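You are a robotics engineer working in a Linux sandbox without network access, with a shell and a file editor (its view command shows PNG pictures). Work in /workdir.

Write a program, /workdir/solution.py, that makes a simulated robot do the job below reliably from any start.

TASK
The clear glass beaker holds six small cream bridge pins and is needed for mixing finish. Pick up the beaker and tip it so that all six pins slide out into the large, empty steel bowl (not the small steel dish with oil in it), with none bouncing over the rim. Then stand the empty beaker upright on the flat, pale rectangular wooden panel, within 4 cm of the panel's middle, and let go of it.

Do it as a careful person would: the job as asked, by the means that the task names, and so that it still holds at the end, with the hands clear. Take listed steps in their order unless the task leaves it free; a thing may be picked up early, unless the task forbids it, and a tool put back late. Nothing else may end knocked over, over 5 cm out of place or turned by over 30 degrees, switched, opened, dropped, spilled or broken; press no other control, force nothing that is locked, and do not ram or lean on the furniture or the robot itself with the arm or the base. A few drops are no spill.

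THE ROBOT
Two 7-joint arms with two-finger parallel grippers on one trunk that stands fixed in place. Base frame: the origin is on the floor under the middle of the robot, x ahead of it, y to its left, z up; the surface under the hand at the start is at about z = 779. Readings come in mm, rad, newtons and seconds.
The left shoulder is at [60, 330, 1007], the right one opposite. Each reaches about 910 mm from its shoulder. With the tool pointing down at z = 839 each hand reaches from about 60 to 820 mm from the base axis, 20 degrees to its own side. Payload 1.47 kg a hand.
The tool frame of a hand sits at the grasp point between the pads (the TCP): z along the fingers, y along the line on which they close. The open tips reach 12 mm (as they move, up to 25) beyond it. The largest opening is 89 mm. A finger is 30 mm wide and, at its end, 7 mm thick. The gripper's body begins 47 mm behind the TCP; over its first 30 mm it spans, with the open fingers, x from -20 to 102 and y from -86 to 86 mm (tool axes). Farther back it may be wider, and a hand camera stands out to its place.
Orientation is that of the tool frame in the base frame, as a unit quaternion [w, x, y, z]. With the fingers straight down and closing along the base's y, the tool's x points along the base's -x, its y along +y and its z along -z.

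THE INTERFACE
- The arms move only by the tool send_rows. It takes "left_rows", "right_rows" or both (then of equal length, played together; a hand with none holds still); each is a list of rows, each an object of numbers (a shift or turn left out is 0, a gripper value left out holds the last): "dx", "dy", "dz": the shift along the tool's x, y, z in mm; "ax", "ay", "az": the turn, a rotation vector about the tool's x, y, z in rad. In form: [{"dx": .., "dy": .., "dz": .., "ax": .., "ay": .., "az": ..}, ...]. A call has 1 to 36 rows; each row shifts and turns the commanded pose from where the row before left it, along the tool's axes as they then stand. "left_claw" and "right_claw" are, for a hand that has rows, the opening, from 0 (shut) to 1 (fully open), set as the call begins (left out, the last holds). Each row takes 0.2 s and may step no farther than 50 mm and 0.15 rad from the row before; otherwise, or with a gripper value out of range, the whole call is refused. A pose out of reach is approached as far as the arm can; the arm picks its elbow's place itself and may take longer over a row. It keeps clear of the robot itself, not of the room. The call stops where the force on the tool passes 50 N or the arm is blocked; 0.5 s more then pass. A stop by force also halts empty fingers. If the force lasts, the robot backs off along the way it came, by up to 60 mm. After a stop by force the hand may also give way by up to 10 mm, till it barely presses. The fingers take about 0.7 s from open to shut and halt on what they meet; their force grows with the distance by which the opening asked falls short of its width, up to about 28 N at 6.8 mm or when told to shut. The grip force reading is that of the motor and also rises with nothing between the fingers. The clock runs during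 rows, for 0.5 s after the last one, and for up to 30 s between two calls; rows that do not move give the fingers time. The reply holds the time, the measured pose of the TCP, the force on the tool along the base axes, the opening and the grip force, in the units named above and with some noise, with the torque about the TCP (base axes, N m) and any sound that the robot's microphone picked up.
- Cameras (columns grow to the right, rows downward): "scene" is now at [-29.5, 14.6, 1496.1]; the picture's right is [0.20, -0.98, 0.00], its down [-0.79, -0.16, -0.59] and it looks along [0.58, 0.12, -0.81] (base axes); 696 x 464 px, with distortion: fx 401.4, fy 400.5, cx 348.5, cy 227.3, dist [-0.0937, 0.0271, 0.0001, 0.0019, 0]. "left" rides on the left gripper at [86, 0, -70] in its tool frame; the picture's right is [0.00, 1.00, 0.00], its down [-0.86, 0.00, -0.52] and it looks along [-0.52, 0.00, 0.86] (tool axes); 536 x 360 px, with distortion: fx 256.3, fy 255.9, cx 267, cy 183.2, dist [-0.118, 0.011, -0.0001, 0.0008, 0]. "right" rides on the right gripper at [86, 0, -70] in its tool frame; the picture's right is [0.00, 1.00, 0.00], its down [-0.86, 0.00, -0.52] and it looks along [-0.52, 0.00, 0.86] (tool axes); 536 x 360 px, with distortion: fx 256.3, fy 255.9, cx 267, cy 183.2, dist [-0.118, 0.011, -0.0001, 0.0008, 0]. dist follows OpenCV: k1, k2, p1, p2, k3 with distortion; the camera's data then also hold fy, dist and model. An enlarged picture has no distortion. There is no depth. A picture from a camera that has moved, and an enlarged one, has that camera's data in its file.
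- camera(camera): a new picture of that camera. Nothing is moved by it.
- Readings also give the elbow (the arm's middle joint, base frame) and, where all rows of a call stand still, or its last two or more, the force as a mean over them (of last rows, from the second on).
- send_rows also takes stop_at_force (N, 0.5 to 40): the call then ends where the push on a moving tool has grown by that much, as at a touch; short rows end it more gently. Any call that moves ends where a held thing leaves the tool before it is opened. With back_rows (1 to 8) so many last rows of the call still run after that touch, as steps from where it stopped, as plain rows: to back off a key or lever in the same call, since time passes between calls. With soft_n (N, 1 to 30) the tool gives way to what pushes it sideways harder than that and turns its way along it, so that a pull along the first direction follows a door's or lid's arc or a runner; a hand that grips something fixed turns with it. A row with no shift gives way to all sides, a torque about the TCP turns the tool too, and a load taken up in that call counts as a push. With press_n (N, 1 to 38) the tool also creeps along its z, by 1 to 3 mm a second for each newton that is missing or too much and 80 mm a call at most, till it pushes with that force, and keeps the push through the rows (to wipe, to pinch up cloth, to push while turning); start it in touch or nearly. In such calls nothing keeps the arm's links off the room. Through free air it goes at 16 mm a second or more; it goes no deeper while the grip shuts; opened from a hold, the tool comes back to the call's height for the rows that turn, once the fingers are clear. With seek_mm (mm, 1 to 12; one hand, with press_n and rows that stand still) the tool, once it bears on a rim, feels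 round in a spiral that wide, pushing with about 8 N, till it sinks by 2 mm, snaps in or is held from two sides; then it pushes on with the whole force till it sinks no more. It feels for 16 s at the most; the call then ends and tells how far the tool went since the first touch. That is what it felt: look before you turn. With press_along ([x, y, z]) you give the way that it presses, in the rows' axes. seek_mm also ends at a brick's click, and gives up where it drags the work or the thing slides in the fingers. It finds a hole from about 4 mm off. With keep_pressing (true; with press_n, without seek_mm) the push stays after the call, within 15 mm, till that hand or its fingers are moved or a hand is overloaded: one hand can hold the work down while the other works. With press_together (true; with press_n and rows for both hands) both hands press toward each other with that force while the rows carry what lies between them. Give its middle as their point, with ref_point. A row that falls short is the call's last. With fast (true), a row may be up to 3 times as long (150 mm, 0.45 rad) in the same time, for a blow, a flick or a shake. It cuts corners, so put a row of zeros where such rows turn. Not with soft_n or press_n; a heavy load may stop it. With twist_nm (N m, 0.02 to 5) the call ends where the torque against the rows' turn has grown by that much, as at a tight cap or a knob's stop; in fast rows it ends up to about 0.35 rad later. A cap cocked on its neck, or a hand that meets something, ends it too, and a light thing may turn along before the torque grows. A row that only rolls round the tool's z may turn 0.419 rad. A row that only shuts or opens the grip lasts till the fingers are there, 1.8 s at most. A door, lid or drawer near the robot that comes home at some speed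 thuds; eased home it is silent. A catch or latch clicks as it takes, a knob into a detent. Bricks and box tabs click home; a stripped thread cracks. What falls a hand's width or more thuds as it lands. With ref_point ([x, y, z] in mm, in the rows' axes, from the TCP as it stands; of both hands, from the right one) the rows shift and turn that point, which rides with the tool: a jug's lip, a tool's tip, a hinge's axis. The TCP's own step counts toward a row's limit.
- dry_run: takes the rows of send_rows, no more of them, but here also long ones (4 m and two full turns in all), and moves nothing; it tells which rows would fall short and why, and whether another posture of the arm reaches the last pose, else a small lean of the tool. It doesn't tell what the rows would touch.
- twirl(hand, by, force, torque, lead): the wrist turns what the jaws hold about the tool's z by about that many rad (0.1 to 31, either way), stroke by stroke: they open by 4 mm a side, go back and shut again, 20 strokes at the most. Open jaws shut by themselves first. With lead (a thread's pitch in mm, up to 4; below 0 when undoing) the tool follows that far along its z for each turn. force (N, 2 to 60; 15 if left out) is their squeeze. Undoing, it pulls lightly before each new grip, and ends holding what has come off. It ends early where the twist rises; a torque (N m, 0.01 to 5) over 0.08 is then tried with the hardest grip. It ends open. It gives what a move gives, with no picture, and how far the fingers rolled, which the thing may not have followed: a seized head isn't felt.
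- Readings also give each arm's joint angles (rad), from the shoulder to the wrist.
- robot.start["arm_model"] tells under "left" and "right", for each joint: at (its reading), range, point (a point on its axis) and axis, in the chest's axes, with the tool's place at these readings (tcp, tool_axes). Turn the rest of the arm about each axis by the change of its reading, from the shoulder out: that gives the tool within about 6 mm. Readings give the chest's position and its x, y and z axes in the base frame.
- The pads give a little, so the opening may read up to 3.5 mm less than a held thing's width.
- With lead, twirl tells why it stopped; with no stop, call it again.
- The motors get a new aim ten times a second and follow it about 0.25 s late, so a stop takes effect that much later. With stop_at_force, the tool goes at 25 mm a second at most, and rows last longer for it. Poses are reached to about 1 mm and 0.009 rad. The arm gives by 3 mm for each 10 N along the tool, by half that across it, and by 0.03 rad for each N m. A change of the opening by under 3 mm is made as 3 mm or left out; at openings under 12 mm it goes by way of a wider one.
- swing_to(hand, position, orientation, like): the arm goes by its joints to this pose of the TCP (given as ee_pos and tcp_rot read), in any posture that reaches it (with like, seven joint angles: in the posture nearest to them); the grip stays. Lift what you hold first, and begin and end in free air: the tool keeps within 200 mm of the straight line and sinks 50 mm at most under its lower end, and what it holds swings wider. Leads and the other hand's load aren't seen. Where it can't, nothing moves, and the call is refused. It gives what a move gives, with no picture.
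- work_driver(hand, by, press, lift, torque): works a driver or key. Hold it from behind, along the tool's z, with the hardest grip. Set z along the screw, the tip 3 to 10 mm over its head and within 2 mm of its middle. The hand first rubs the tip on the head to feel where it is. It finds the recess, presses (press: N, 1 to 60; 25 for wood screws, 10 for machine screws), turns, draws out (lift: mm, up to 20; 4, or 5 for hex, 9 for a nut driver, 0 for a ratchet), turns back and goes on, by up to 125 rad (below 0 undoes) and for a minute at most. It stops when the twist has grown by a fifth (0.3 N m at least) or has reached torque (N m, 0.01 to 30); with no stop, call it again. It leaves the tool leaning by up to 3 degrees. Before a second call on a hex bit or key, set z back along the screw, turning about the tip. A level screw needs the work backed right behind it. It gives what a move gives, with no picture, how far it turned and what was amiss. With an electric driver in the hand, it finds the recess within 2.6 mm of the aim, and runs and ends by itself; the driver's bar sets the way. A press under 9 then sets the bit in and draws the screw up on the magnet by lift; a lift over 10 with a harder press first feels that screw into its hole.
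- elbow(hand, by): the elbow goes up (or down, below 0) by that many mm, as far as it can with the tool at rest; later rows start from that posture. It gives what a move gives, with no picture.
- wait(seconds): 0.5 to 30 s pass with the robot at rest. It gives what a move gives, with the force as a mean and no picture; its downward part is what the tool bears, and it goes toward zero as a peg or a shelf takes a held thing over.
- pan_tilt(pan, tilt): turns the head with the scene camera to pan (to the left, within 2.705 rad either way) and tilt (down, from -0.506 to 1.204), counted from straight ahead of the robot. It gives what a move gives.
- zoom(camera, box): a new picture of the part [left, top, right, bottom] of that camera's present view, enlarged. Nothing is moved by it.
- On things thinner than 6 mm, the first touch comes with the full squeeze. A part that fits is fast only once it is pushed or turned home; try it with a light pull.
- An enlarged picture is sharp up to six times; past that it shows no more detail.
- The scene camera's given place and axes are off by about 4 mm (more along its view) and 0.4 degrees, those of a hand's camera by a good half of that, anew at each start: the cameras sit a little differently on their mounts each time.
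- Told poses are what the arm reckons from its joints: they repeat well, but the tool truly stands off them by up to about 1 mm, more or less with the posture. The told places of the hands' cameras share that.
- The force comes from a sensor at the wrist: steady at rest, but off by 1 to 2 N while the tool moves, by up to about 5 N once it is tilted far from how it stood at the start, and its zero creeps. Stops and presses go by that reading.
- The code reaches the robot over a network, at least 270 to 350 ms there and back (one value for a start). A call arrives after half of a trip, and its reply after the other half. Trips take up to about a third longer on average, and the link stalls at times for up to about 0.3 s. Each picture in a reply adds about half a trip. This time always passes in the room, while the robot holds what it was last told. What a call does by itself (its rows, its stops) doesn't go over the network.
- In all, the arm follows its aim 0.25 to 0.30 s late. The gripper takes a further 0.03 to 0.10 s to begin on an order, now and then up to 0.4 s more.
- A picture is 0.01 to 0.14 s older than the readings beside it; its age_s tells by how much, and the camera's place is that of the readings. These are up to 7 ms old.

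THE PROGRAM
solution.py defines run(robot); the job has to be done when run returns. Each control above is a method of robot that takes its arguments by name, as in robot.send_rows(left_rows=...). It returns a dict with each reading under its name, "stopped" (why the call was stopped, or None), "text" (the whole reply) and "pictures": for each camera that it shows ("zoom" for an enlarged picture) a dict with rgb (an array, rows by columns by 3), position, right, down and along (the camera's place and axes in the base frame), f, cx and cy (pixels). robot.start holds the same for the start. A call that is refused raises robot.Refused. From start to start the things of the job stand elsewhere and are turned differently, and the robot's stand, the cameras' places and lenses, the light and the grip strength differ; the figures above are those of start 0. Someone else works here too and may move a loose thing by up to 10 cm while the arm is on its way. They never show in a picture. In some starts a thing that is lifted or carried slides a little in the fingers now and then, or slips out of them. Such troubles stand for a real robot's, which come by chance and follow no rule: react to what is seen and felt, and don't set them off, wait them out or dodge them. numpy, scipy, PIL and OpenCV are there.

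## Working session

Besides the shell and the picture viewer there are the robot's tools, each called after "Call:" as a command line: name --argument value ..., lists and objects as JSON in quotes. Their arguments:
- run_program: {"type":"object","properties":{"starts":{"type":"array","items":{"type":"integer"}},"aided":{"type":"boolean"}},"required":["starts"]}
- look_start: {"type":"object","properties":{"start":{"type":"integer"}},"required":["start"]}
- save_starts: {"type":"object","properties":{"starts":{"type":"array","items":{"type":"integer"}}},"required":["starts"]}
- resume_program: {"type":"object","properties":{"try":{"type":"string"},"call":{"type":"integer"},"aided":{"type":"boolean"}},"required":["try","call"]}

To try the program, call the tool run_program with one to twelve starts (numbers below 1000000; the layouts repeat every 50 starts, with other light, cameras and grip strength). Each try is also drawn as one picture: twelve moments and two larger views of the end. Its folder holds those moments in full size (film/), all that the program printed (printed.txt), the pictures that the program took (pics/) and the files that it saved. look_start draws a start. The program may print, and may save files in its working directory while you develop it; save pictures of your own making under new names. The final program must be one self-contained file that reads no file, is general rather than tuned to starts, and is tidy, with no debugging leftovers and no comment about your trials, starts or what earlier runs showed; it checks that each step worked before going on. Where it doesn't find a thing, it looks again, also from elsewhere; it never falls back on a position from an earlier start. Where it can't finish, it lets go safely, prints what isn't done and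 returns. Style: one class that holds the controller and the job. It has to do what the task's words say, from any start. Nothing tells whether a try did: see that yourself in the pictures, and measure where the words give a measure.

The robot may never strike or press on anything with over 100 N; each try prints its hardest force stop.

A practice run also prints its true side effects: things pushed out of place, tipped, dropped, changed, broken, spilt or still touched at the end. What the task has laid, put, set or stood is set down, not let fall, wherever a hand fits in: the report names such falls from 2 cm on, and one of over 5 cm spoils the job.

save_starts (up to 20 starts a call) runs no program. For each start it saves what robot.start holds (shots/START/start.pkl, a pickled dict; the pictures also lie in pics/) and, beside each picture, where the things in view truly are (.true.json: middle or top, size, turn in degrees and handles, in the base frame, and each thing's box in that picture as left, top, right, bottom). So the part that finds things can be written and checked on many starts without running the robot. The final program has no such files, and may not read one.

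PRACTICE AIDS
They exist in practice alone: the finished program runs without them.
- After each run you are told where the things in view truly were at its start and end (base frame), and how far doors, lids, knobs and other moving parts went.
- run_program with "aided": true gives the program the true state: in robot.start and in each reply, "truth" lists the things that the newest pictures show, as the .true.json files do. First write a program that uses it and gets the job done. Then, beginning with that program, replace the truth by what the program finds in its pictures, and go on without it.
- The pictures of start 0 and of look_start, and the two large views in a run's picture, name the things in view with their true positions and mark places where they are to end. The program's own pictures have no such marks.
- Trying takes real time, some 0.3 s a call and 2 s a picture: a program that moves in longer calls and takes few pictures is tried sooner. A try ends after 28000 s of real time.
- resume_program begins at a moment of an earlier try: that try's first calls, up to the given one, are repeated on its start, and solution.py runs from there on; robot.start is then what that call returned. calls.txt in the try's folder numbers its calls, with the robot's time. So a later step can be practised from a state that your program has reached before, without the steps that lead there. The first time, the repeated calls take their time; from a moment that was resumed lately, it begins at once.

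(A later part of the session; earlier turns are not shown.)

Call:
run_program --starts '[1,2,3,4,5,8,10,21]' --aided true

```text
start 1: the program ran to its end; ended at 77 s after 46 calls; force stops 0; side effects: none; picture: runs/007_start1/film.png
truly, at the start (base frame, mm): mixing beaker middle [495.0, -28.0, 827.0], turned -90.0 degrees; steel parts dish middle [673.0, -296.0, 800.0], turned 36.0 degrees; spruce panel middle [416.0, 203.0, 785.0], turned -12.0 degrees; spare rosewood fretboard middle [635.0, 60.0, 783.0], turned -90.0 degrees
truly, at the end (base frame, mm): mixing beaker middle [411.0, 198.0, 839.0], turned -88.0 degrees; steel parts dish middle [673.0, -296.0, 800.0], turned 36.0 degrees; bridge pin middle [695.0, -269.0, 796.0], turned 168.0 degrees; spruce panel middle [416.0, 203.0, 785.0], turned -12.0 degrees; spare rosewood fretboard middle [635.0, 60.0, 783.0], turned -90.0 degrees; bone saddle blank middle [673.0, -60.0, 781.0], turned -90.0 degrees; bone saddle blank middle [686.0, -63.0, 781.0], turned -90.0 degrees; bone saddle blank middle [700.0, -66.0, 781.0], turned -90.0 degrees; oil dish middle [765.0, -50.0, 791.0], turned -90.0 degrees; polishing cloth middle [753.0, 378.0, 782.0], its own corners [[660.0, 475.0, 784.0], [654.0, 290.0, 782.0], [840.0, 284.0, 783.0], [845.0, 468.0, 782.0]], 100% lying open
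truly, parts that move: vice jaw slides from 0 (shut) to 80 (open) mm: -0 at the start, -0 to -0 on the way, -0 at the end; vice screw bar turns from 0 (shut) to 200 (open) degrees: -0 at the start, -0 to -0 on the way, -0 at the end
 -13.5] pitch -3.2 tilt 82.2 err (array([-2.3, -0.1, -3.1]), 85)
     match #28 bowl reach 130 0.94 [ 671.6 -294.1] err [-1.4  1.9]
#29 48s send_rows r n33 [660, -299, 885] [1.3, 1.38, -1.45, 1.7, 0.54, 0.97, -1.45] F [0.0, 0.0, -0.9] op 68.0 27.9 ([657.0, -317.0, 891.0], 124)  
     rim #30 0.51 in hand [  7.6   3.3 -14. ] pitch -5.1 tilt 119.8 err (array([-2. , -2.3, -3.1]), 124)
#31 53s send_rows r n14 [647, -344, 934] [1.18, 0.63, -1.37, 2.01, 1.07, 0.77, -1.9] F [0.2, 0.1, -1.1] op 68.0 28.3 ([645.0, -360.0, 922.0], 67)  
     rim #32 0.52 in hand [  5.1   3.5 -14. ] pitch -2.9 tilt 64.3 err (array([-1.7,  1.5, -2.5]), 67)
#34 59s send_rows r n19 [494, -32, 907] [0.77, 0.62, -0.73, 2.0, 1.59, 1.79, -2.51] F [0.2, 0.5, -1.0] op 68.0 27.9 ([492.0, -26.0, 885.0], 7)  
     rim #35 0.75 in hand [  7.2   3.6 -17. ] pitch -9.2 tilt 9.4 err (array([-3.8,  1.7, -0.2]), 7)
     match #36 panel reach 130 1.00 [415.6 208.4] err [-0.4  5.4]
     strain min 0.00 of 12 [1.12, 0.42, -0.68, 1.99, 1.66, 1.4, -2.28]
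#37 63s send_rows r n11 [419, 199, 896] [1.15, 0.61, -0.55, 1.89, 1.84, 1.31, -2.34] F [0.3, 0.5, -1.1] op 68.0 27.7 ([417.0, 203.0, 874.0], 1)  
     rim #38 0.60 in hand [  7.4   3.8 -16.2] pitch -9.5 tilt 3.6 err (array([-3.9,  2.1, -0. ]), 1)
     match #39 panel reach 130 0.97 [410.3 204.9] err [-5.7  1.9]
#40 66s send_rows r n4 [413, 195, 867] [1.15, 0.66, -0.55, 1.91, 1.89, 1.33, -2.4] F [0.2, 0.5, -1.1] op 68.0 27.6 ([411.0, 198.0, 844.0], 1)  
     rim #41 0.62 in hand [  8.    3.5 -16.2] pitch -11.0 tilt 5.2 err (array([-3.6,  2.5, -0.8]), 1)
#42 70s send_rows r n12 [413, 196, 862] [1.15, 0.67, -0.55, 1.9, 1.88, 1.32, -2.4] F [0.2, 0.6, 0.2] op 68.0 27.9 ([412.0, 199.0, 839.0], 1) !! STOP stopped in row 10 (right hand): the force on the tool changed by as much as was asked; the commanded pose now lies on the row's line, as far along as the tool got !! ["stopped in row 10 (right hand): the force on the tool changed by as much as was asked; the commanded pose now lies on the row's line, as far along as the tool got"]
#43 72s send_rows r n5 [413, 196, 862] [1.16, 0.67, -0.55, 1.9, 1.87, 1.31, -2.39] F [0.2, 0.5, -0.1] op 88.7 0.1 ([411.0, 198.0, 839.0], 0)  
#44 74s send_rows r n7 [435, 120, 879] [1.06, 0.57, -0.61, 2.0, 1.73, 1.41, -2.42] F [0.2, 0.9, 0.0] op 88.7 0.1 ([411.0, 198.0, 839.0], 0)  
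#45 76s send_rows r n4 [432, 133, 979] [1.14, 0.37, -0.66, 1.99, 1.62, 1.33, -2.22] F [0.2, 0.3, -0.2] op 88.7 0.0 ([411.0, 198.0, 839.0], 0)  
front -0.0

start 2: the program ran to its end; ended at 76 s after 46 calls; force stops 0; side effects: none; picture: runs/007_start2/film.png
truly, at the start (base frame, mm): mixing beaker middle [495.0, 22.0, 827.0], turned -90.0 degrees; steel parts dish middle [724.0, -239.0, 800.0], turned -115.0 degrees; spruce panel middle [472.0, 202.0, 785.0], turned 159.0 degrees
truly, at the end (base frame, mm): mixing beaker middle [477.0, 201.0, 839.0], turned -95.0 degrees; steel parts dish middle [724.0, -239.0, 800.0], turned -115.0 degrees; bridge pin middle [745.0, -214.0, 796.0], turned -147.0 degrees; bridge pin middle [715.0, -208.0, 796.0], turned -95.0 degrees; bridge pin middle [697.0, -230.0, 798.0], turned 11.0 degrees; spruce panel middle [472.0, 202.0, 785.0], turned 159.0 degrees; spare rosewood fretboard middle [635.0, 110.0, 783.0], turned -90.0 degrees; bone saddle blank middle [673.0, -10.0, 781.0], turned -90.0 degrees; bone saddle blank middle [686.0, -13.0, 781.0], turned -90.0 degrees; bone saddle blank middle [700.0, -16.0, 781.0], turned -90.0 degrees; oil dish middle [765.0, 0.0, 791.0], turned -90.0 degrees; felt oiling pad middle [840.0, 10.0, 805.0], turned -90.0 degrees; felt waxing pad middle [860.0, 290.0, 805.0], turned -90.0 degrees; polishing cloth middle [753.0, 428.0, 782.0], its own corners [[660.0, 525.0, 784.0], [654.0, 340.0, 782.0], [840.0, 334.0, 783.0], [846.0, 518.0, 782.0]], 100% lying open
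truly, parts that move: bottom left small parts cabinet drawer slides from 0 (shut) to 125 (open) mm: 0 at the start, 0 to 0 on the way, 0 at the end; bench scale tare button slides from 0 (shut) to 2 (open) mm: -0 at the start, -0 to -0 on the way, -0 at the end; vice jaw slides from 0 (shut) to 80 (open) mm: -0 at the start, -0 to -0 on the way, -0 at the end; second right small parts cabinet drawer slides from 0 (shut) to 125 (open) mm: 0 at the start, 0 to 0 on the way, 0 at the end; third right small parts cabinet drawer slides from 0 (shut) to 125 (open) mm: 0 at the start, 0 to 0 on the way, 0 at the end
 0.58 in hand [4.5 0.  3.8] pitch -2.2 tilt 82.0 err (array([-0.9,  4. ,  0.5]), 84)
     match #28 bowl reach 130 0.81 [ 724.4 -238.8] err [0.4 0.2]
#29 48s send_rows r n33 [706, -261, 892] [1.3, 1.44, -1.48, 1.67, 0.77, 0.82, -1.74] F [0.3, 0.5, -1.1] op 68.4 27.8 ([709.0, -269.0, 890.0], 123)  
     rim #30 0.71 in hand [ 2.2 -0.2  5. ] pitch -0.6 tilt 122.5 err (array([-1.8,  5.4, -1.5]), 123)
#31 53s send_rows r n14 [708, -308, 923] [0.88, 0.74, -1.18, 1.74, 1.28, 0.99, -2.23] F [-0.7, 0.3, -0.7] op 68.4 27.7 ([711.0, -310.0, 916.0], 61)  
     rim #32 0.58 in hand [4.3 0.2 3.6] pitch -2.8 tilt 58.9 err (array([-1.3,  3.4,  1.9]), 61)
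#34 59s send_rows r n17 [495, 17, 892] [0.74, 0.72, -0.61, 1.87, 1.64, 1.8, -2.5] F [-0.3, -1.0, -0.7] op 68.4 27.9 ([494.0, 24.0, 887.0], 3)  
     rim #35 0.57 in hand [4.9 0.  2.8] pitch -4.7 tilt 7.7 err (array([-1.2, -0.7,  2.3]), 3)
     match #36 panel reach 130 1.00 [470.1 204.7] err [-1.9  2.7]
     strain min 0.00 of 12 [0.96, 0.56, -0.59, 1.9, 1.78, 1.48, -2.33]
#37 63s send_rows r n8 [473, 194, 878] [1.0, 0.74, -0.48, 1.78, 1.94, 1.38, -2.38] F [-0.3, -1.5, -0.7] op 68.4 27.4 ([472.0, 200.0, 873.0], 1)  
     rim #38 0.61 in hand [4.3 0.4 3.5] pitch -3.5 tilt 3.1 err (array([-0.8, -0.8,  2.8]), 0)
     match #39 panel reach 130 0.92 [475.4 202.9] err [3.4 0.9]
#40 66s send_rows r n4 [477, 195, 849] [0.98, 0.83, -0.48, 1.74, 1.99, 1.43, -2.42] F [-0.3, -1.5, -1.1] op 68.4 27.9 ([477.0, 202.0, 845.0], 1)  
     rim #41 0.68 in hand [3.9 0.  3.2] pitch -3.5 tilt 4.2 err (array([-0.9, -1.9,  2.1]), 1)
#42 69s send_rows r n12 [478, 194, 844] [0.98, 0.84, -0.48, 1.73, 1.99, 1.43, -2.42] F [-0.3, -1.3, 0.6] op 68.4 27.6 ([477.0, 201.0, 839.0], 1) !! STOP stopped in row 8 (right hand): the force on the tool changed by as much as was asked; the commanded pose now lies on the row's line, as far along as the tool got !! ["stopped in row 8 (right hand): the force on the tool changed by as much as was asked; the commanded pose now lies on the row's line, as far along as the tool got"]
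#43 72s send_rows r n5 [478, 194, 844] [0.98, 0.84, -0.48, 1.73, 1.99, 1.43, -2.43] F [-0.5, -1.4, 0.1] op 88.4 0.1 ([477.0, 201.0, 839.0], 0)  
#44 74s send_rows r n7 [495, 116, 850] [0.88, 0.78, -0.52, 1.84, 1.88, 1.54, -2.48] F [-0.3, -1.1, 0.1] op 88.4 0.0 ([477.0, 201.0, 839.0], 0)  
#45 76s send_rows r n4 [495, 114, 950] [0.93, 0.56, -0.58, 1.89, 1.78, 1.5, -2.33] F [-0.1, -1.4, -0.2] op 88.4 0.0 ([477.0, 201.0, 839.0], 0)  
front 1.0

start 3: the program ran to its end; ended at 77 s after 47 calls; force stops 0; side effects: none; picture: runs/007_start3/film.png
truly, at the start (base frame, mm): mixing beaker middle [445.0, -28.0, 827.0], turned -90.0 degrees; steel parts dish middle [576.0, -269.0, 800.0], turned 71.0 degrees; spruce panel middle [428.0, 307.0, 785.0], turned -76.0 degrees
truly, at the end (base frame, mm): mixing beaker middle [434.0, 309.0, 839.0], turned -88.0 degrees; steel parts dish middle [576.0, -269.0, 800.0], turned 71.0 degrees; spruce panel middle [428.0, 307.0, 785.0], turned -76.0 degrees; spare rosewood fretboard middle [585.0, 60.0, 783.0], turned -90.0 degrees; polishing cloth middle [703.0, 378.0, 782.0], its own corners [[610.0, 475.0, 784.0], [604.0, 290.0, 782.0], [790.0, 284.0, 783.0], [795.0, 468.0, 782.0]], 100% lying open; bone saddle blank middle [623.0, -60.0, 781.0], turned -90.0 degrees; bone saddle blank middle [636.0, -63.0, 781.0], turned -90.0 degrees; bone saddle blank middle [650.0, -66.0, 781.0], turned -90.0 degrees; black jack wire middle [601.0, 559.0, 802.0]; output jack middle [620.0, 550.0, 801.0], turned -80.0 degrees; felt waxing pad middle [810.0, 240.0, 805.0], turned -90.0 degrees; white jack wire middle [639.0, 541.0, 802.0]; jack soldering jig middle [620.0, 550.0, 789.0], turned -80.0 degrees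; oil dish middle [715.0, -50.0, 791.0], turned -90.0 degrees; bench scale tare button middle [794.0, 30.0, 798.0], slid to -0.0 (shut 0.0, open 2.0); tuning machine middle [835.0, 325.0, 796.0], turned -15.0 degrees
truly, parts that move: bench scale tare button slides from 0 (shut) to 2 (open) mm: -0 at the start, -0 to -0 on the way, -0 at the end; vice jaw slides from 0 (shut) to 80 (open) mm: -0 at the start, -0 to -0 on the way, -0 at the end; vice screw bar turns from 0 (shut) to 200 (open) degrees: -0 at the start, -0 to -0 on the way, -0 at the end; spare tuning machine key turns from 0 (shut) to 360 (open) degrees: 0 at the start, 0 to 0 on the way, 0 at the end
6]), 85)
     match #28 bowl reach 130 0.86 [ 576.6 -271.8] err [ 0.6 -2.8]
#29 48s send_rows r n33 [560, -291, 891] [1.46, 0.64, -1.2, 2.11, -0.35, 0.84, -1.05] F [-1.0, -1.5, -1.5] op 70.0 26.6 ([561.0, -300.0, 890.0], 125)  
     rim #30 0.47 in hand [ 5.8 -0.4 -1.3] pitch -3.9 tilt 121.3 err (array([ 1.1, -0.8, -0.8]), 125)
#31 53s send_rows r n14 [559, -338, 927] [1.14, 0.07, -1.24, 2.19, 0.41, 0.77, -1.87] F [-0.2, 0.1, -0.9] op 70.0 27.1 ([560.0, -341.0, 919.0], 66)  
     rim #32 0.59 in hand [ 3.7 -0.2 -1.6] pitch -2.3 tilt 64.0 err (array([ 0.5, -1.2,  0.6]), 66)
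#34 58s send_rows r n15 [448, -36, 894] [1.04, 0.37, -0.88, 2.43, 1.81, 1.53, -2.63] F [-1.6, -0.9, -3.4] op 70.0 26.7 ([448.0, -30.0, 888.0], 0)  
     rim #35 0.55 in hand [ 3.1 -0.2 -1.1] pitch -2.3 tilt 2.6 err (array([ 0.5, -1.7, -0.3]), 0)
     match #36 panel reach 130 1.00 [434.3 308.9] err [6.3 1.9]
     strain min 0.00 of 12 [1.33, 0.5, -0.63, 2.0, 2.19, 1.1, -2.38]
#37 64s send_rows r n15 [432, 302, 880] [1.33, 0.8, -0.55, 1.73, 2.36, 1.07, -2.37] F [-1.7, -1.1, -3.8] op 70.0 26.5 ([432.0, 308.0, 873.0], 0)  
     rim #38 0.72 in hand [ 3.7  0.2 -1.4] pitch -2.9 tilt 3.4 err (array([ 1.3, -1.2, -0.2]), 0)
     match #39 panel reach 130 0.76 [422.6 307.7] err [-5.4  0.7]
     match #40 panel reach 130 0.64 [433.3 308.9] err [5.3 1.9]
#41 67s send_rows r n4 [435, 302, 852] [1.3, 0.86, -0.53, 1.7, 2.39, 1.09, -2.4] F [-1.5, -0.8, -3.0] op 70.0 26.9 ([435.0, 309.0, 845.0], 0)  
     rim #42 0.71 in hand [ 2.6 -0.6 -1.5] pitch -2.3 tilt 2.3 err (array([ 0.7, -1.7, -0.1]), 0)
#43 70s send_rows r n13 [434, 302, 845] [1.3, 0.87, -0.52, 1.7, 2.4, 1.1, -2.42] F [-1.7, -0.7, -2.1] op 70.0 26.9 ([434.0, 309.0, 839.0], 0) !! STOP stopped in row 9 (right hand): the force on the tool changed by as much as was asked; the commanded pose now lies on the row's line, as far along as the tool got !! ["stopped in row 9 (right hand): the force on the tool changed by as much as was asked; the commanded pose now lies on the row's line, as far along as the tool got"]
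#44 72s send_rows r n5 [434, 302, 845] [1.3, 0.87, -0.52, 1.7, 2.4, 1.1, -2.42] F [-1.7, -0.6, -2.0] op 88.8 0.1 ([434.0, 309.0, 839.0], 0)  
#45 75s send_rows r n7 [433, 222, 853] [1.26, 0.71, -0.56, 1.97, 2.32, 1.22, -2.5] F [-1.6, -0.6, -2.4] op 88.8 0.1 ([434.0, 309.0, 839.0], 0)  
#46 77s send_rows r n4 [432, 222, 952] [1.33, 0.48, -0.62, 2.0, 2.17, 1.08, -2.37] F [-1.5, -0.6, -2.3] op 88.8 0.1 ([434.0, 309.0, 839.0], 0)  
front -0.0

start 4: the program ran to its end; ended at 78 s after 46 calls; force stops 0; side effects: none; picture: runs/007_start4/film.png
truly, at the start (base frame, mm): mixing beaker middle [495.0, 22.0, 827.0], turned -90.0 degrees; steel parts dish middle [646.0, -227.0, 800.0], turned -33.0 degrees; spruce panel middle [437.0, 299.0, 785.0], turned -82.0 degrees
truly, at the end (base frame, mm): mixing beaker middle [434.0, 298.0, 839.0], turned -98.0 degrees; steel parts dish middle [646.0, -227.0, 800.0], turned -33.0 degrees; bridge pin middle [651.0, -193.0, 796.0], turned -110.0 degrees; bridge pin middle [661.0, -188.0, 796.0], turned -98.0 degrees; bridge pin middle [635.0, -198.0, 796.0], turned -87.0 degrees; spruce panel middle [437.0, 299.0, 785.0], turned -82.0 degrees; spare rosewood fretboard middle [635.0, 110.0, 783.0], turned -90.0 degrees; bone saddle blank middle [673.0, -10.0, 781.0], turned -90.0 degrees; bone saddle blank middle [686.0, -13.0, 781.0], turned -90.0 degrees; bone saddle blank middle [700.0, -16.0, 781.0], turned -90.0 degrees; polishing cloth middle [753.0, 428.0, 782.0], its own corners [[660.0, 525.0, 784.0], [654.0, 340.0, 782.0], [840.0, 334.0, 783.0], [846.0, 518.0, 782.0]], 100% lying open; oil dish middle [765.0, 0.0, 791.0], turned -90.0 degrees
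truly, parts that move: bench scale tare button slides from 0 (shut) to 2 (open) mm: -0 at the start, -0 to -0 on the way, -0 at the end; vice jaw slides from 0 (shut) to 80 (open) mm: -0 at the start, -0 to -0 on the way, -0 at the end; vice screw bar turns from 0 (shut) to 200 (open) degrees: -0 at the start, -0 to -0 on the way, -0 at the end
  rim #27 0.52 in hand [4.1 2.  3.4] pitch -2.6 tilt 77.6 err (array([-2.2,  2.3,  2.5]), 80)
     match #28 bowl reach 130 0.75 [ 644.2 -230.8] err [-1.8 -3.8]
#29 50s send_rows r n35 [628, -252, 893] [1.4, 1.19, -1.39, 1.76, 0.42, 1.0, -1.57] F [0.0, -0.6, -1.1] op 69.8 27.9 ([629.0, -260.0, 890.0], 123)  
     rim #30 0.51 in hand [3.9 2.1 3.8] pitch -2.9 tilt 119.7 err (array([-2.2,  3.6, -0.3]), 123)
#31 54s send_rows r n14 [628, -300, 926] [0.98, 0.53, -1.19, 1.88, 0.92, 1.06, -2.1] F [0.3, -0.2, -1.2] op 69.8 28.6 ([629.0, -301.0, 917.0], 63)  
     rim #32 0.53 in hand [2.6 2.  3. ] pitch -2.0 tilt 60.9 err (array([-2.1,  1. ,  3.8]), 63)
#34 60s send_rows r n15 [495, 18, 890] [0.86, 0.53, -0.63, 2.2, 1.92, 1.55, -2.57] F [0.6, -0.2, -1.1] op 69.8 27.6 ([495.0, 25.0, 885.0], 4)  
     rim #35 0.55 in hand [4.2 2.  2.1] pitch -3.5 tilt 7.7 err (array([-1.5, -2.1,  1.9]), 4)
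     match #36 panel reach 130 0.98 [430. 300.] err [-7.  1.]
     strain min 0.00 of 12 [1.26, 0.36, -0.43, 2.12, 2.41, 0.9, -2.57]
#37 64s send_rows r n12 [427, 292, 880] [1.25, 0.69, -0.37, 1.82, 2.55, 0.92, -2.57] F [0.7, -0.5, -1.3] op 69.8 28.0 ([429.0, 298.0, 874.0], 2)  
     rim #38 0.53 in hand [1.8 2.1 3.2] pitch -2.0 tilt 3.9 err (array([-2.3, -2.9,  3.4]), 2)
     match #39 panel reach 130 0.86 [433.5 300. ] err [-3.5  1. ]
#40 68s send_rows r n4 [433, 292, 849] [1.23, 0.77, -0.36, 1.79, 2.6, 0.98, -2.62] F [0.6, -0.7, -1.5] op 69.8 27.4 ([435.0, 299.0, 843.0], 3)  
     rim #41 0.65 in hand [4.1 1.6 2. ] pitch -4.1 tilt 7.1 err (array([-2.3, -0.9,  2.6]), 3)
#42 71s send_rows r n11 [433, 291, 845] [1.23, 0.78, -0.36, 1.79, 2.57, 0.96, -2.6] F [1.1, -0.2, 0.6] op 69.8 27.7 ([435.0, 298.0, 840.0], 2) !! STOP stopped in row 8 (right hand): the force on the tool changed by as much as was asked; the commanded pose now lies on the row's line, as far along as the tool got !! ["stopped in row 8 (right hand): the force on the tool changed by as much as was asked; the commanded pose now lies on the row's line, as far along as the tool got"]
#43 73s send_rows r n5 [433, 291, 845] [1.23, 0.78, -0.36, 1.79, 2.57, 0.96, -2.6] F [0.8, -0.4, -0.1] op 88.9 0.0 ([434.0, 298.0, 839.0], 0)  
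#44 75s send_rows r n7 [418, 212, 851] [1.2, 0.59, -0.39, 2.09, 2.52, 1.09, -2.68] F [0.8, -0.4, -0.2] op 88.9 0.1 ([434.0, 298.0, 839.0], 0)  
#45 77s send_rows r n4 [419, 209, 950] [1.22, 0.35, -0.41, 2.12, 2.38, 0.9, -2.56] F [0.9, -0.5, -0.1] op 88.9 0.1 ([434.0, 298.0, 839.0], 0)  
front -0.0

start 5: the program ran to its end; ended at 79 s after 46 calls; force stops 0; side effects: mixing beaker tipped; picture: runs/007_start5/film.png
truly, at the start (base frame, mm): mixing beaker middle [445.0, 22.0, 827.0], turned -90.0 degrees; steel parts dish middle [614.0, -234.0, 800.0], turned -39.0 degrees; spruce panel middle [463.0, 230.0, 785.0], turned 99.0 degrees
truly, at the end (base frame, mm): mixing beaker middle [457.0, 247.0, 825.0], turned 177.0 degrees; steel parts dish middle [615.0, -234.0, 800.0], turned -39.0 degrees; spruce panel middle [463.0, 230.0, 785.0], turned 99.0 degrees; spare rosewood fretboard middle [585.0, 110.0, 783.0], turned -90.0 degrees; polishing cloth middle [703.0, 428.0, 782.0], its own corners [[610.0, 525.0, 784.0], [604.0, 341.0, 782.0], [790.0, 334.0, 783.0], [795.0, 518.0, 782.0]], 100% lying open; bone saddle blank middle [623.0, -10.0, 781.0], turned -90.0 degrees; bone saddle blank middle [637.0, -13.0, 781.0], turned -90.0 degrees; bone saddle blank middle [650.0, -16.0, 781.0], turned -90.0 degrees; felt waxing pad middle [810.0, 290.0, 805.0], turned -90.0 degrees; oil dish middle [715.0, 0.0, 791.0], turned -90.0 degrees; bench scale tare button middle [794.0, 80.0, 798.0], slid to -0.0 (shut 0.0, open 2.0); output jack middle [620.0, 600.0, 801.0], turned -80.0 degrees; white jack wire middle [639.0, 591.0, 802.0]; black jack wire middle [601.0, 609.0, 802.0]; jack soldering jig middle [620.0, 600.0, 789.0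], turned -80.0 degrees
truly, parts that move: bench scale tare button slides from 0 (shut) to 2 (open) mm: -0 at the start, -0 to -0 on the way, -0 at the end; vice jaw slides from 0 (shut) to 80 (open) mm: -0 at the start, -0 to -0 on the way, -0 at the end; vice screw bar turns from 0 (shut) to 200 (open) degrees: -0 at the start, -0 to -0 on the way, -0 at the end; second right small parts cabinet drawer slides from 0 (shut) to 125 (open) mm: 0 at the start, 0 to 0 on the way, 0 at the end; third right small parts cabinet drawer slides from 0 (shut) to 125 (open) mm: 0 at the start, 0 to 0 on the way, 0 at the end
35, 1.84, 0.3, 1.0, -1.38] F [0.8, -0.8, 0.2] op 69.9 28.1 ([595.0, -300.0, 902.0], 130)  !! ['heard: thud']
#30 52s send_rows r n16 [597, -251, 873] [1.47, 1.47, -1.36, 1.69, 0.16, 1.16, -1.27] F [0.6, -0.8, 0.7] op 69.9 27.8 ([594.0, -274.0, 912.0], 150)  
     rim #31 0.34 in hand [ 6.5  0.7 -4.8] pitch -53.6 tilt 96.8 err (array([  3.9,   9.9, -37.6]), 150)
#32 55s send_rows r n9 [596, -290, 925] [1.4, 1.0, -1.44, 1.84, 0.38, 1.08, -1.49] F [0.1, -0.9, 0.2] op 69.9 27.7 ([590.0, -332.0, 943.0], 115)  
     rim #33 0.41 in hand [ 4.6  0.9 -8.7] pitch -46.4 tilt 68.7 err (array([  4.1,  26.3, -22.6]), 115)
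#34 60s send_rows r n17 [442, 26, 903] [1.77, 0.3, -1.24, 2.21, 1.18, 0.88, -1.85] F [-0.6, 1.0, -2.3] op 69.2 26.1 ([445.0, -4.0, 868.0], 41)  
     rim #35 0.31 in hand [  4.5   1.6 -26.8] pitch -31.4 tilt 11.5 err (array([-3.5, 13.5,  5.9]), 41)
     match #36 panel reach 130 1.00 [468.5 239.8] err [5.5 9.8]
     strain min 0.00 of 12 [1.67, 0.43, -1.02, 1.95, 1.53, 0.83, -1.74]
#37 64s send_rows r n10 [469, 245, 905] [1.55, 0.74, -0.88, 1.71, 1.75, 0.84, -1.74] F [-0.7, 1.1, -2.1] op 68.8 25.2 ([469.0, 226.0, 864.0], 26)  
     rim #38 0.52 in hand [ 23.6   1.7 -32.2] pitch -46.1 tilt 18.2 err (array([ 0.4, 27.5, -4.1]), 26)
     match #39 panel reach 130 0.83 [458. 231.] err [-5.  1.]
#40 67s send_rows r n4 [459, 232, 891] [1.61, 0.78, -0.95, 1.65, 1.41, 0.88, -1.44] F [-0.5, 1.2, -1.6] op 68.8 24.5 ([457.0, 202.0, 856.0], 40)  
     rim #41 0.54 in hand [ 24.3   1.7 -31.8] pitch -46.7 tilt 4.1 err (array([ -0.6,  26.1, -11.2]), 40)
#42 72s send_rows r n13 [458, 231, 881] [1.6, 0.8, -0.94, 1.65, 1.41, 0.87, -1.43] F [-0.3, 1.4, -0.1] op 68.8 24.7 ([457.0, 201.0, 846.0], 41) !! STOP stopped in row 13 (right hand): the force on the tool changed by as much as was asked; the commanded pose now lies on the row's line, as far along as the tool got !! ["stopped in row 13 (right hand): the force on the tool changed by as much as was asked; the commanded pose now lies on the row's line, as far along as the tool got"]
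#43 74s send_rows r n5 [458, 231, 881] [1.6, 0.8, -0.94, 1.65, 1.41, 0.87, -1.43] F [-0.8, 0.8, -0.8] op 88.8 0.1 ([458.0, 247.0, 825.0], 89)  
#44 76s send_rows r n7 [453, 178, 941] [1.71, 0.58, -1.06, 1.81, 1.25, 0.89, -1.43] F [-0.7, 1.2, -1.0] op 88.8 0.1 ([457.0, 247.0, 825.0], 89)  
#45 78s send_rows r n4 [462, 247, 1014] [1.6, 0.68, -1.04, 1.46, 1.17, 1.04, -1.17] F [-0.7, 0.7, -1.0] op 88.8 0.0 ([457.0, 247.0, 825.0], 89)  
front -0.0

start 8: the program ran to its end; ended at 83 s after 46 calls; force stops 0; side effects: none; picture: runs/007_start8/film.png
truly, at the start (base frame, mm): mixing beaker middle [436.0, -334.0, 827.0], turned -135.0 degrees; steel parts dish middle [370.0, -665.0, 800.0], turned 92.0 degrees; spruce panel middle [611.0, -65.0, 785.0], turned 81.0 degrees
truly, at the end (base frame, mm): mixing beaker middle [609.0, -68.0, 839.0], turned -109.0 degrees; steel parts dish middle [370.0, -665.0, 800.0], turned 92.0 degrees; spruce panel middle [611.0, -65.0, 785.0], turned 81.0 degrees; spare rosewood fretboard middle [598.0, -371.0, 783.0], turned -135.0 degrees; polishing cloth middle [905.0, -230.0, 782.0], its own corners [[909.0, -95.0, 784.0], [774.0, -222.0, 782.0], [901.0, -357.0, 783.0], [1035.0, -231.0, 782.0]], 100% lying open; black jack wire middle [962.0, -30.0, 802.0]; output jack middle [969.0, -49.0, 801.0], turned -125.0 degrees; bone saddle blank middle [540.0, -483.0, 781.0], turned -135.0 degrees; white jack wire middle [976.0, -69.0, 802.0]; jack soldering jig middle [969.0, -49.0, 789.0], turned -125.0 degrees; bone saddle blank middle [547.0, -495.0, 781.0], turned -135.0 degrees; bone saddle blank middle [554.0, -506.0, 781.0], turned -135.0 degrees; felt waxing pad middle [884.0, -403.0, 805.0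], turned -135.0 degrees
truly, parts that move: bench scale tare button slides from 0 (shut) to 2 (open) mm: -0 at the start, -0 to -0 on the way, -0 at the end; vice jaw slides from 0 (shut) to 80 (open) mm: -0 at the start, -0 to -0 on the way, -0 at the end; vice screw bar turns from 0 (shut) to 200 (open) degrees: -0 at the start, -0 to -0 on the way, -0 at the end; second right small parts cabinet drawer slides from 0 (shut) to 125 (open) mm: 0 at the start, 0 to 0 on the way, 0 at the end; third right small parts cabinet drawer slides from 0 (shut) to 125 (open) mm: 0 at the start, 0 to 0 on the way, 0 at the end; third third small parts cabinet drawer slides from 0 (shut) to 125 (open) mm: 0 at the start, 0 to 0 on the way, 0 at the end; spare tuning machine key turns from 0 (shut) to 360 (open) degrees: 0 at the start, 0 to 0 on the way, 0 at the end
0.3] pitch -2.5 tilt 83.1 err (array([ 1.3,  0.6, -0.7]), 85)
     match #28 bowl reach 130 0.76 [ 368.8 -667.5] err [-1.2 -2.5]
#29 54s send_rows r n33 [343, -670, 891] [-2.19, -1.07, 1.61, 2.44, 0.38, 0.64, -1.66] F [0.3, -0.5, -0.8] op 68.0 24.2 ([339.0, -677.0, 890.0], 125)  
     rim #30 0.63 in hand [ 5.5 -0.6  0.7] pitch -2.5 tilt 122.6 err (array([ 0.3, -0.2, -1.6]), 125)
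#31 59s send_rows r n14 [309, -703, 926] [-2.18, -0.23, 1.06, 2.32, 0.61, 0.89, -2.22] F [-0.1, 0.1, -1.1] op 68.0 23.6 ([308.0, -706.0, 919.0], 65)  
     rim #32 0.48 in hand [ 5.  -0.6 -0.4] pitch -2.1 tilt 63.5 err (array([1.3, 0.7, 0.2]), 65)
#34 64s send_rows r n17 [436, -339, 896] [-1.72, 0.4, 1.08, 2.49, 1.02, 1.23, -2.57] F [0.1, -0.4, -1.4] op 67.5 23.7 ([438.0, -334.0, 886.0], 4)  
     rim #35 0.67 in hand [ 4.8 -0.6 -4. ] pitch -6.5 tilt 6.4 err (array([0.3, 0.9, 1.1]), 4)
     match #36 panel reach 130 1.00 [602.5 -67.1] err [-8.5 -2.1]
     strain min 0.00 of 12 [-0.93, 0.67, 1.02, 1.97, 0.94, 0.97, -2.17]
#37 70s send_rows r n14 [602, -75, 884] [-0.71, 0.85, 0.98, 1.94, 1.0, 0.74, -2.27] F [0.1, -0.2, -1.3] op 68.0 23.8 ([603.0, -75.0, 865.0], 3)  
     rim #38 0.64 in hand [  2.4  -0.6 -13.3] pitch -13.1 tilt 8.6 err (array([ 0.1,  3.1, -0. ]), 3)
     match #39 panel reach 130 0.92 [608.7 -61. ] err [-2.3  4. ]
#40 73s send_rows r n3 [610, -64, 865] [-0.61, 0.83, 0.92, 1.9, 0.93, 0.68, -2.2] F [0.6, 0.0, -1.2] op 68.0 23.8 ([610.0, -66.0, 846.0], 4)  
     rim #41 0.67 in hand [  2.3  -0.2 -13.4] pitch -11.2 tilt 0.3 err (array([ 0.3,  2.3, -0.4]), 4)
#42 76s send_rows r n13 [609, -65, 859] [-0.62, 0.85, 0.93, 1.9, 0.94, 0.68, -2.23] F [0.9, -0.6, 0.1] op 68.0 23.3 ([609.0, -66.0, 840.0], 2) !! STOP stopped in row 9 (right hand): the force on the tool changed by as much as was asked; the commanded pose now lies on the row's line, as far along as the tool got !! ["stopped in row 9 (right hand): the force on the tool changed by as much as was asked; the commanded pose now lies on the row's line, as far along as the tool got"]
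#43 79s send_rows r n5 [609, -64, 860] [-0.62, 0.85, 0.93, 1.9, 0.94, 0.68, -2.23] F [0.6, -0.4, -0.1] op 88.9 0.0 ([609.0, -68.0, 839.0], 0)  
#44 81s send_rows r n7 [602, -142, 880] [-0.79, 0.75, 0.91, 1.95, 0.89, 0.84, -2.21] F [0.4, -0.5, 0.1] op 88.9 0.0 ([609.0, -68.0, 839.0], 0)  
#45 83s send_rows r n4 [603, -126, 980] [-0.85, 0.55, 1.02, 1.94, 0.94, 0.94, -2.05] F [0.5, -0.5, -0.2] op 88.9 0.0 ([609.0, -68.0, 839.0], 0)  
front -45.0

start 10: the program ran to its end; ended at 79 s after 46 calls; force stops 0; side effects: none; picture: runs/007_start10/film.png
truly, at the start (base frame, mm): mixing beaker middle [495.0, -28.0, 827.0], turned -90.0 degrees; steel parts dish middle [705.0, -347.0, 800.0], turned -105.0 degrees; spruce panel middle [465.0, 288.0, 785.0], turned -110.0 degrees
truly, at the end (base frame, mm): mixing beaker middle [468.0, 289.0, 839.0], turned -97.0 degrees; steel parts dish middle [705.0, -347.0, 800.0], turned -105.0 degrees; spruce panel middle [465.0, 288.0, 785.0], turned -110.0 degrees; spare rosewood fretboard middle [635.0, 60.0, 783.0], turned -90.0 degrees; polishing cloth middle [753.0, 378.0, 782.0], its own corners [[660.0, 475.0, 784.0], [654.0, 290.0, 782.0], [840.0, 284.0, 783.0], [845.0, 468.0, 782.0]], 100% lying open; bone saddle blank middle [673.0, -60.0, 781.0], turned -90.0 degrees; bone saddle blank middle [686.0, -63.0, 781.0], turned -90.0 degrees; bone saddle blank middle [700.0, -66.0, 781.0], turned -90.0 degrees; felt waxing pad middle [860.0, 240.0, 805.0], turned -90.0 degrees; oil dish middle [765.0, -50.0, 791.0], turned -90.0 degrees; black jack wire middle [651.0, 559.0, 802.0]; output jack middle [670.0, 550.0, 801.0], turned -80.0 degrees; white jack wire middle [689.0, 541.0,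 802.0]; jack soldering jig middle [670.0, 550.0, 789.0], turned -80.0 degrees
truly, parts that move: vice jaw slides from 0 (shut) to 80 (open) mm: -0 at the start, -0 to -0 on the way, -0 at the end; vice screw bar turns from 0 (shut) to 200 (open) degrees: -0 at the start, -0 to -0 on the way, -0 at the end; second right small parts cabinet drawer slides from 0 (shut) to 125 (open) mm: 0 at the start, 0 to 0 on the way, 0 at the end; third right small parts cabinet drawer slides from 0 (shut) to 125 (open) mm: 0 at the start, 0 to 0 on the way, 0 at the end; spare tuning machine key turns from 0 (shut) to 360 (open) degrees: 0 at the start, 0 to 0 on the way, 0 at the end
   rim #27 0.50 in hand [3.2 0.5 1.5] pitch -1.7 tilt 82.1 err (array([-0.9,  0.7,  0.7]), 84)
     match #28 bowl reach 130 0.80 [ 704.4 -348.4] err [-0.6 -1.4]
#29 50s send_rows r n33 [690, -370, 891] [1.14, 1.36, -1.43, 1.66, 0.57, 0.88, -1.55] F [0.0, -0.2, -1.0] op 67.5 27.2 ([691.0, -377.0, 890.0], 124)  
     rim #30 0.58 in hand [2.4 0.5 2.8] pitch -1.4 tilt 122.8 err (array([-1.5,  2.2,  0.6]), 124)
#31 54s send_rows r n14 [678, -412, 922] [0.8, 0.63, -1.16, 1.87, 1.14, 0.82, -2.07] F [0.0, 0.5, -1.4] op 67.5 27.7 ([681.0, -414.0, 915.0], 63)  
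     rim #32 0.54 in hand [3.2 0.3 1.9] pitch -1.7 tilt 61.9 err (array([-1.4,  0.6,  1.5]), 63)
#34 60s send_rows r n18 [496, -34, 891] [0.65, 0.63, -0.6, 1.99, 1.58, 1.76, -2.56] F [0.5, 0.2, -1.3] op 67.5 27.6 ([495.0, -28.0, 886.0], 2)  
     rim #35 0.61 in hand [4.  0.7 1. ] pitch -3.9 tilt 5.7 err (array([-1.3, -0.8,  0.6]), 2)
     match #36 panel reach 130 1.00 [463.5 292.7] err [-1.5  4.7]
     strain min 0.00 of 12 [1.01, 0.56, -0.43, 1.83, 1.93, 1.2, -2.31]
#37 65s send_rows r n14 [466, 286, 878] [1.05, 0.82, -0.35, 1.59, 2.07, 1.11, -2.33] F [0.3, 0.2, -1.4] op 67.5 27.5 ([465.0, 291.0, 873.0], 1)  
     rim #38 0.49 in hand [4.6 0.7 0.7] pitch -4.5 tilt 3.7 err (array([-0.9,  0.6,  0.4]), 1)
     match #39 panel reach 130 0.89 [467. 291.] err [2. 3.]
#40 68s send_rows r n4 [468, 283, 851] [1.03, 0.87, -0.34, 1.57, 2.09, 1.12, -2.37] F [0.2, 0.4, -1.2] op 67.5 27.5 ([468.0, 288.0, 845.0], 1)  
     rim #41 0.66 in hand [2.9 0.3 0.7] pitch -3.2 tilt 1.9 err (array([-0.3, -1.3,  0.7]), 1)
#42 72s send_rows r n14 [468, 284, 844] [1.02, 0.89, -0.33, 1.57, 2.1, 1.14, -2.38] F [0.5, 0.2, 0.4] op 67.5 27.6 ([468.0, 289.0, 839.0], 0) !! STOP stopped in row 10 (right hand): the force on the tool changed by as much as was asked; the commanded pose now lies on the row's line, as far along as the tool got !! ["stopped in row 10 (right hand): the force on the tool changed by as much as was asked; the commanded pose now lies on the row's line, as far along as the tool got"]
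#43 74s send_rows r n5 [468, 284, 844] [1.02, 0.89, -0.33, 1.57, 2.1, 1.13, -2.38] F [0.3, 0.3, -0.3] op 88.9 0.0 ([468.0, 289.0, 839.0], 0)  
#44 77s send_rows r n7 [478, 203, 852] [0.94, 0.75, -0.36, 1.79, 2.01, 1.25, -2.46] F [0.1, 0.4, -0.4] op 88.9 0.0 ([468.0, 289.0, 839.0], 0)  
#45 78s send_rows r n4 [476, 206, 953] [0.99, 0.55, -0.41, 1.83, 1.91, 1.18, -2.29] F [0.0, 0.6, -0.4] op 88.9 0.0 ([468.0, 289.0, 839.0], 0)  
front -0.0

start 21: the program ran to its end; ended at 79 s after 47 calls; force stops 0; side effects: none; picture: runs/007_start21/film.png
truly, at the start (base frame, mm): mixing beaker middle [345.0, -28.0, 827.0], turned -90.0 degrees; steel parts dish middle [656.0, -282.0, 800.0], turned -89.0 degrees; bridge pin middle [357.0, -43.0, 786.0], turned -90.0 degrees; bridge pin middle [345.0, -47.0, 792.0], turned -90.0 degrees; bridge pin middle [350.0, -23.0, 786.0], turned -87.0 degrees; bridge pin middle [337.0, -16.0, 786.0], turned -72.0 degrees; spruce panel middle [282.0, 261.0, 785.0], turned -87.0 degrees; spare rosewood fretboard middle [485.0, 60.0, 783.0], turned -90.0 degrees
truly, at the end (base frame, mm): mixing beaker middle [302.0, 227.0, 839.0], turned -108.0 degrees; steel parts dish middle [656.0, -282.0, 800.0], turned -89.0 degrees; bridge pin middle [655.0, -265.0, 796.0], turned 109.0 degrees; bridge pin middle [649.0, -244.0, 796.0], turned -39.0 degrees; spruce panel middle [282.0, 261.0, 785.0], turned -87.0 degrees; spare rosewood fretboard middle [485.0, 60.0, 783.0], turned -90.0 degrees; bone saddle blank middle [523.0, -60.0, 781.0], turned -90.0 degrees; polishing cloth middle [603.0, 378.0, 782.0], its own corners [[510.0, 475.0, 784.0], [504.0, 291.0, 782.0], [690.0, 284.0, 783.0], [695.0, 468.0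, 782.0]], 100% lying open; bone saddle blank middle [536.0, -63.0, 781.0], turned -90.0 degrees; bone saddle blank middle [550.0, -66.0, 781.0], turned -90.0 degrees; oil dish middle [615.0, -50.0, 791.0], turned -90.0 degrees; felt waxing pad middle [710.0, 240.0, 805.0], turned -90.0 degrees; bench scale tare button middle [694.0, 30.0, 798.0], slid to -0.0 (shut 0.0, open 2.0); output jack middle [520.0, 550.0, 801.0], turned -80.0 degrees; black jack wire middle [501.0, 559.0, 802.0]; white jack wire middle [539.0, 541.0, 802.0]
truly, parts that move: bench scale tare button slides from 0 (shut) to 2 (open) mm: -0 at the start, -0 to -0 on the way, -0 at the end; second right small parts cabinet drawer slides from 0 (shut) to 125 (open) mm: 0 at the start, 0 to 0 on the way, 0 at the end; third right small parts cabinet drawer slides from 0 (shut) to 125 (open) mm: 0 at the start, 0 to 0 on the way, 0 at the end; third third small parts cabinet drawer slides from 0 (shut) to 125 (open) mm: 0 at the start, 0 to 0 on the way, 0 at the end
9)
     match #28 bowl reach 130 0.52 [ 654.2 -283. ] err [-1.8 -1. ]
#29 49s send_rows r n34 [634, -300, 896] [0.05, 0.44, 0.28, 1.79, -0.95, 1.15, -0.81] F [0.1, -1.5, -0.1] op 69.6 28.3 ([636.0, -305.0, 898.0], 118)  
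     rim #30 0.42 in hand [ 8.3  0.8 -0.4] pitch -8.7 tilt 109.1 err (array([-0.5, -5.3, -9.6]), 117)
#31 53s send_rows r n13 [633, -353, 935] [-0.54, 0.27, 0.45, 1.9, 0.19, 0.82, -1.73] F [1.6, 0.8, -2.4] op 69.6 27.8 ([634.0, -357.0, 932.0], 64)  
     rim #32 0.47 in hand [ 4.1  1.3 -1.4] pitch -2.5 tilt 61.8 err (array([-1.4,  1. , -5.1]), 64)
#34 60s send_rows r n22 [338, -29, 891] [-0.4, 0.88, 0.81, 1.91, 0.59, 1.58, -2.37] F [-0.7, 0.7, -4.1] op 69.6 27.6 ([338.0, -27.0, 886.0], 10)  
     rim #35 0.57 in hand [ 7.   1.5 -0.1] pitch -8.4 tilt 18.1 err (array([-8.7,  2.4,  1.1]), 10)
     match #36 panel reach 130 1.00 [279.5 256.2] err [-2.5 -4.8]
     strain min 0.00 of 12 [-0.11, 0.79, 0.98, 1.87, 0.94, 1.01, -2.2]
#37 65s send_rows r n12 [290, 243, 878] [0.07, 0.98, 0.97, 1.83, 0.96, 0.8, -2.29] F [0.5, 1.3, -4.6] op 69.6 28.3 ([290.0, 245.0, 873.0], 1)  
     rim #38 0.56 in hand [ 7.7  2.1 -1. ] pitch -8.7 tilt 9.6 err (array([-8.2,  4.4, -1.8]), 1)
     match #39 panel reach 130 0.79 [276.  264.1] err [-6.   3.1]
     match #40 panel reach 130 0.86 [280.7 255.1] err [-1.3 -5.9]
#41 68s send_rows r n4 [292, 242, 850] [0.09, 1.03, 0.94, 1.81, 0.94, 0.79, -2.33] F [0.5, 1.5, -4.3] op 69.6 27.9 ([293.0, 244.0, 846.0], 1)  
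     rim #42 0.44 in hand [20.7  0.4 -3.2] pitch -25.0 tilt 25.5 err (array([-15.5,  17.8,  -2.4]), 1)
#43 72s send_rows r n13 [295, 235, 849] [0.16, 0.85, 0.88, 1.86, 0.87, 0.7, -2.17] F [0.1, 1.1, -2.5] op 69.6 27.5 ([296.0, 235.0, 844.0], 12) !! STOP stopped in row 12 (right hand): the force on the tool changed by as much as was asked; the commanded pose now lies on the row's line, as far along as the tool got !! ["stopped in row 12 (right hand): the force on the tool changed by as much as was asked; the commanded pose now lies on the row's line, as far along as the tool got"]
#44 74s send_rows r n5 [295, 235, 848] [0.17, 0.85, 0.87, 1.86, 0.86, 0.7, -2.16] F [0.7, 0.6, -1.9] op 88.7 0.0 ([297.0, 234.0, 843.0], 10)  
#45 76s send_rows r n7 [343, 176, 874] [0.01, 0.75, 0.86, 1.9, 0.81, 0.86, -2.15] F [0.2, 1.3, -3.1] op 88.7 0.1 ([302.0, 227.0, 839.0], 0)  
#46 78s send_rows r n4 [330, 193, 972] [-0.03, 0.57, 0.95, 1.87, 0.85, 0.95, -1.99] F [0.3, 1.1, -3.3] op 88.7 0.0 ([302.0, 227.0, 839.0], 0)  
front -0.0
```

```bash
cd /workdir && sed -n '14,50p' runs/007_start5/printed.txt | cut -c1-250; ls runs/007_start5/pics | grep png
```

```text
#5 9s pan_tilt r n0 [375, -112, 1149] [0.92, -0.29, -0.25, 1.81, -0.07, 1.62, -2.47] F [0.1, 0.0, -0.4] op 88.8 0.1 ([445.0, 22.0, 827.0], 0)  
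     strain min 0.06 of 52 [1.12, 0.45, -0.85, 2.33, 1.87, 1.54, -2.57]
     strain min 0.00 of 288 [1.53, 1.28, -1.45, 1.9, 0.51, 0.99, -1.62]
#7 12s swing_to r n0 [448, -63, 1022] [1.04, -0.08, -0.92, 2.37, 1.42, 1.32, -2.3] F [-0.8, 2.2, -1.4] op 88.8 0.1 ([445.0, 22.0, 827.0], 0)  
#8 14s send_rows r n3 [446, -63, 932] [1.0, 0.28, -0.94, 2.39, 1.61, 1.56, -2.54] F [-0.5, 2.1, -0.9] op 88.8 0.0 ([445.0, 22.0, 827.0], 0)  
     match #9 beaker reach 130 0.71 [442.  22.] err [-3.  0.]
#10 16s send_rows r n5 [446, -59, 840] [0.88, 0.6, -0.8, 2.34, 1.77, 1.71, -2.73] F [0.2, 2.1, -1.1] op 88.8 0.1 ([445.0, 22.0, 827.0], 0)  
     rim #11 0.66 in hand [79.2 -0.4 -7.3] pitch 0.2 tilt 0.0 err (array([-1.7, -0.9,  0.8]), 0)
#12 20s send_rows r n10 [445, -14, 831] [0.93, 0.61, -0.72, 2.32, 1.87, 1.63, -2.7] F [-0.3, 2.0, -1.5] op 88.8 0.0 ([445.0, 22.0, 827.0], 0)  
     rim #13 0.72 in hand [34.5  0.1  2. ] pitch -0.3 tilt 0.0 err (array([-1.7, -0.9,  0.4]), 0)
#14 22s send_rows r n7 [443, 20, 833] [0.98, 0.62, -0.69, 2.29, 1.94, 1.59, -2.67] F [-0.7, 2.1, -1.3] op 88.8 0.1 ([445.0, 22.0, 827.0], 0)  
     rim #15 0.57 in hand [-0.1  0.2  0.7] pitch 0.2 tilt 0.0 err (array([-1.8, -0.9,  0.8]), 0)
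#16 25s send_rows r n5 [443, 20, 833] [0.98, 0.61, -0.69, 2.29, 1.94, 1.59, -2.68] F [-0.5, 2.2, -0.8] op 69.9 28.1 ([444.0, 22.0, 827.0], 1)  
     rim #17 0.68 in hand [ 3.8  1.5 -0.8] pitch -3.3 tilt 3.4 err (array([-2.3,  2.9, -0.3]), 1)
#18 27s send_rows r n3 [443, 20, 848] [0.99, 0.56, -0.71, 2.3, 1.92, 1.57, -2.66] F [-0.5, 2.3, -2.5] op 69.9 27.6 ([443.0, 22.0, 841.0], 1)  
     rim #19 0.70 in hand [ 3.8  1.5 -1. ] pitch -3.3 tilt 3.4 err (array([-1.4,  2.9,  0. ]), 1)
#20 29s send_rows r n4 [444, 20, 893] [1.03, 0.41, -0.75, 2.33, 1.84, 1.49, -2.58] F [-0.4, 1.9, -2.3] op 70.4 28.1 ([444.0, 21.0, 848.0], 2)  
     rim #21 0.25 in hand [ -8.4   1.4 -20.9] pitch -21.1 tilt 21.2 err (array([-2.6, -6.1, 19.1]), 2)
     match #22 bowl reach 130 0.41 [ 624.2 -226.6] err [10.2  7.4]
     strain min 0.00 of 24 [1.5, 1.08, -1.35, 1.91, 0.25, 0.94, -1.44]
#23 35s send_rows r n15 [594, -302, 926] [1.12, 0.38, -1.25, 2.03, 0.77, 0.95, -2.03] F [-0.1, 0.9, -1.0] op 70.4 28.0 ([595.0, -343.0, 906.0], 67)  
     rim #24 0.22 in hand [-10.3   0.8 -21. ] pitch -17.6 tilt 47.6 err (array([-2.4, 14.2, 15.1]), 67)
     match #25 bowl reach 130 1.00 [ 612. -233.] err [-2.  1.]
#26 38s send_rows r n9 [595, -288, 910] [1.35, 0.59, -1.36, 2.04, 0.59, 0.84, -1.83] F [0.0, -0.5, -0.6] op 70.4 27.7 ([596.0, -333.0, 906.0], 88)  
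     rim #27 0.25 in hand [ -3.5   1.3 -14.6] pitch -28.6 tilt 57.3 err (array([-2.3, 25.6,  1.7]), 88)
     match #28 bowl reach 130 0.89 [ 612.3 -232.7] err [-1.7  1.3]
#29 48s send_rows r n36 [598, -265, 874] [1.46, 1.22, -1.35, 1.84, 0.3, 1.0, -1.38] F [0.8, -0.8, 0.2] op 69.9 28.1 ([595.0, -300.0, 902.0], 130)  !! ['heard: thud']
#30 52s send_rows r n16 [597, -251, 873] [1.47, 1.47, -1.36, 1.69, 0.16, 1.16, -1.27] F [0.6, -0.8, 0.7] op 69.9 27.8 ([594.0, -274.0, 912.0], 150)  
     rim #31 0.34 in hand [ 6.5  0.7 -4.8] pitch -53.6 tilt 96.8 err (array([  3.9,   9.9, -37.6]), 150)
#32 55s send_rows r n9 [596, -290, 925] [1.4, 1.0, -1.44, 1.84, 0.38, 1.08, -1.49] F [0.1, -0.9, 0.2] op 69.9 27.7 ([590.0, -332.0, 943.0], 115)  
     rim #33 0.41 in hand [ 4.6  0.9 -8.7] pitch -46.4 tilt 68.7 err (array([  4.1,  26.3, -22.6]), 115)
#34 60s send_rows r n17 [442, 26, 903] [1.77, 0.3, -1.24, 2.21, 1.18, 0.88, -1.85] F [-0.6, 1.0, -2.3] op 69.2 26.1 ([445.0, -4.0, 868.0], 41)  
     rim #35 0.31 in hand [  4.5   1.6 -26.8] pitch -31.4 tilt 11.5 err (array([-3.5, 13.5,  5.9]), 41)
     match #36 panel reach 130 1.00 [468.5 239.8] err [5.5 9.8]
     strain min 0.00 of 12 [1.67, 0.43, -1.02, 1.95, 1.53, 0.83, -1.74]
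#37 64s send_rows r n10 [469, 245, 905] [1.55, 0.74, -0.88, 1.71, 1.75, 0.84, -1.74] F [-0.7, 1.1, -2.1] op 68.8 25.2 ([469.0, 226.0, 864.0], 26)  
     rim #38 0.52 in hand [ 23.6   1.7 -32.2] pitch -46.1 tilt 18.2 err (array([ 0.4, 27.5, -4.1]), 26)
000_left.png
000_right.png
000_scene.png
001_zoom.png
002_zoom.png
003_zoom.png
007_scene.png
010_right.png
013_right.png
016_right.png
018_right.png
021_right.png
023_right.png
025_right.png
026_zoom.png
029_right.png
030_right.png
033_right.png
034_right.png
038_right.png
041_right.png
043_right.png
045_zoom.png
047_right.png
048_zoom.png
051_right.png
057_right.png
```

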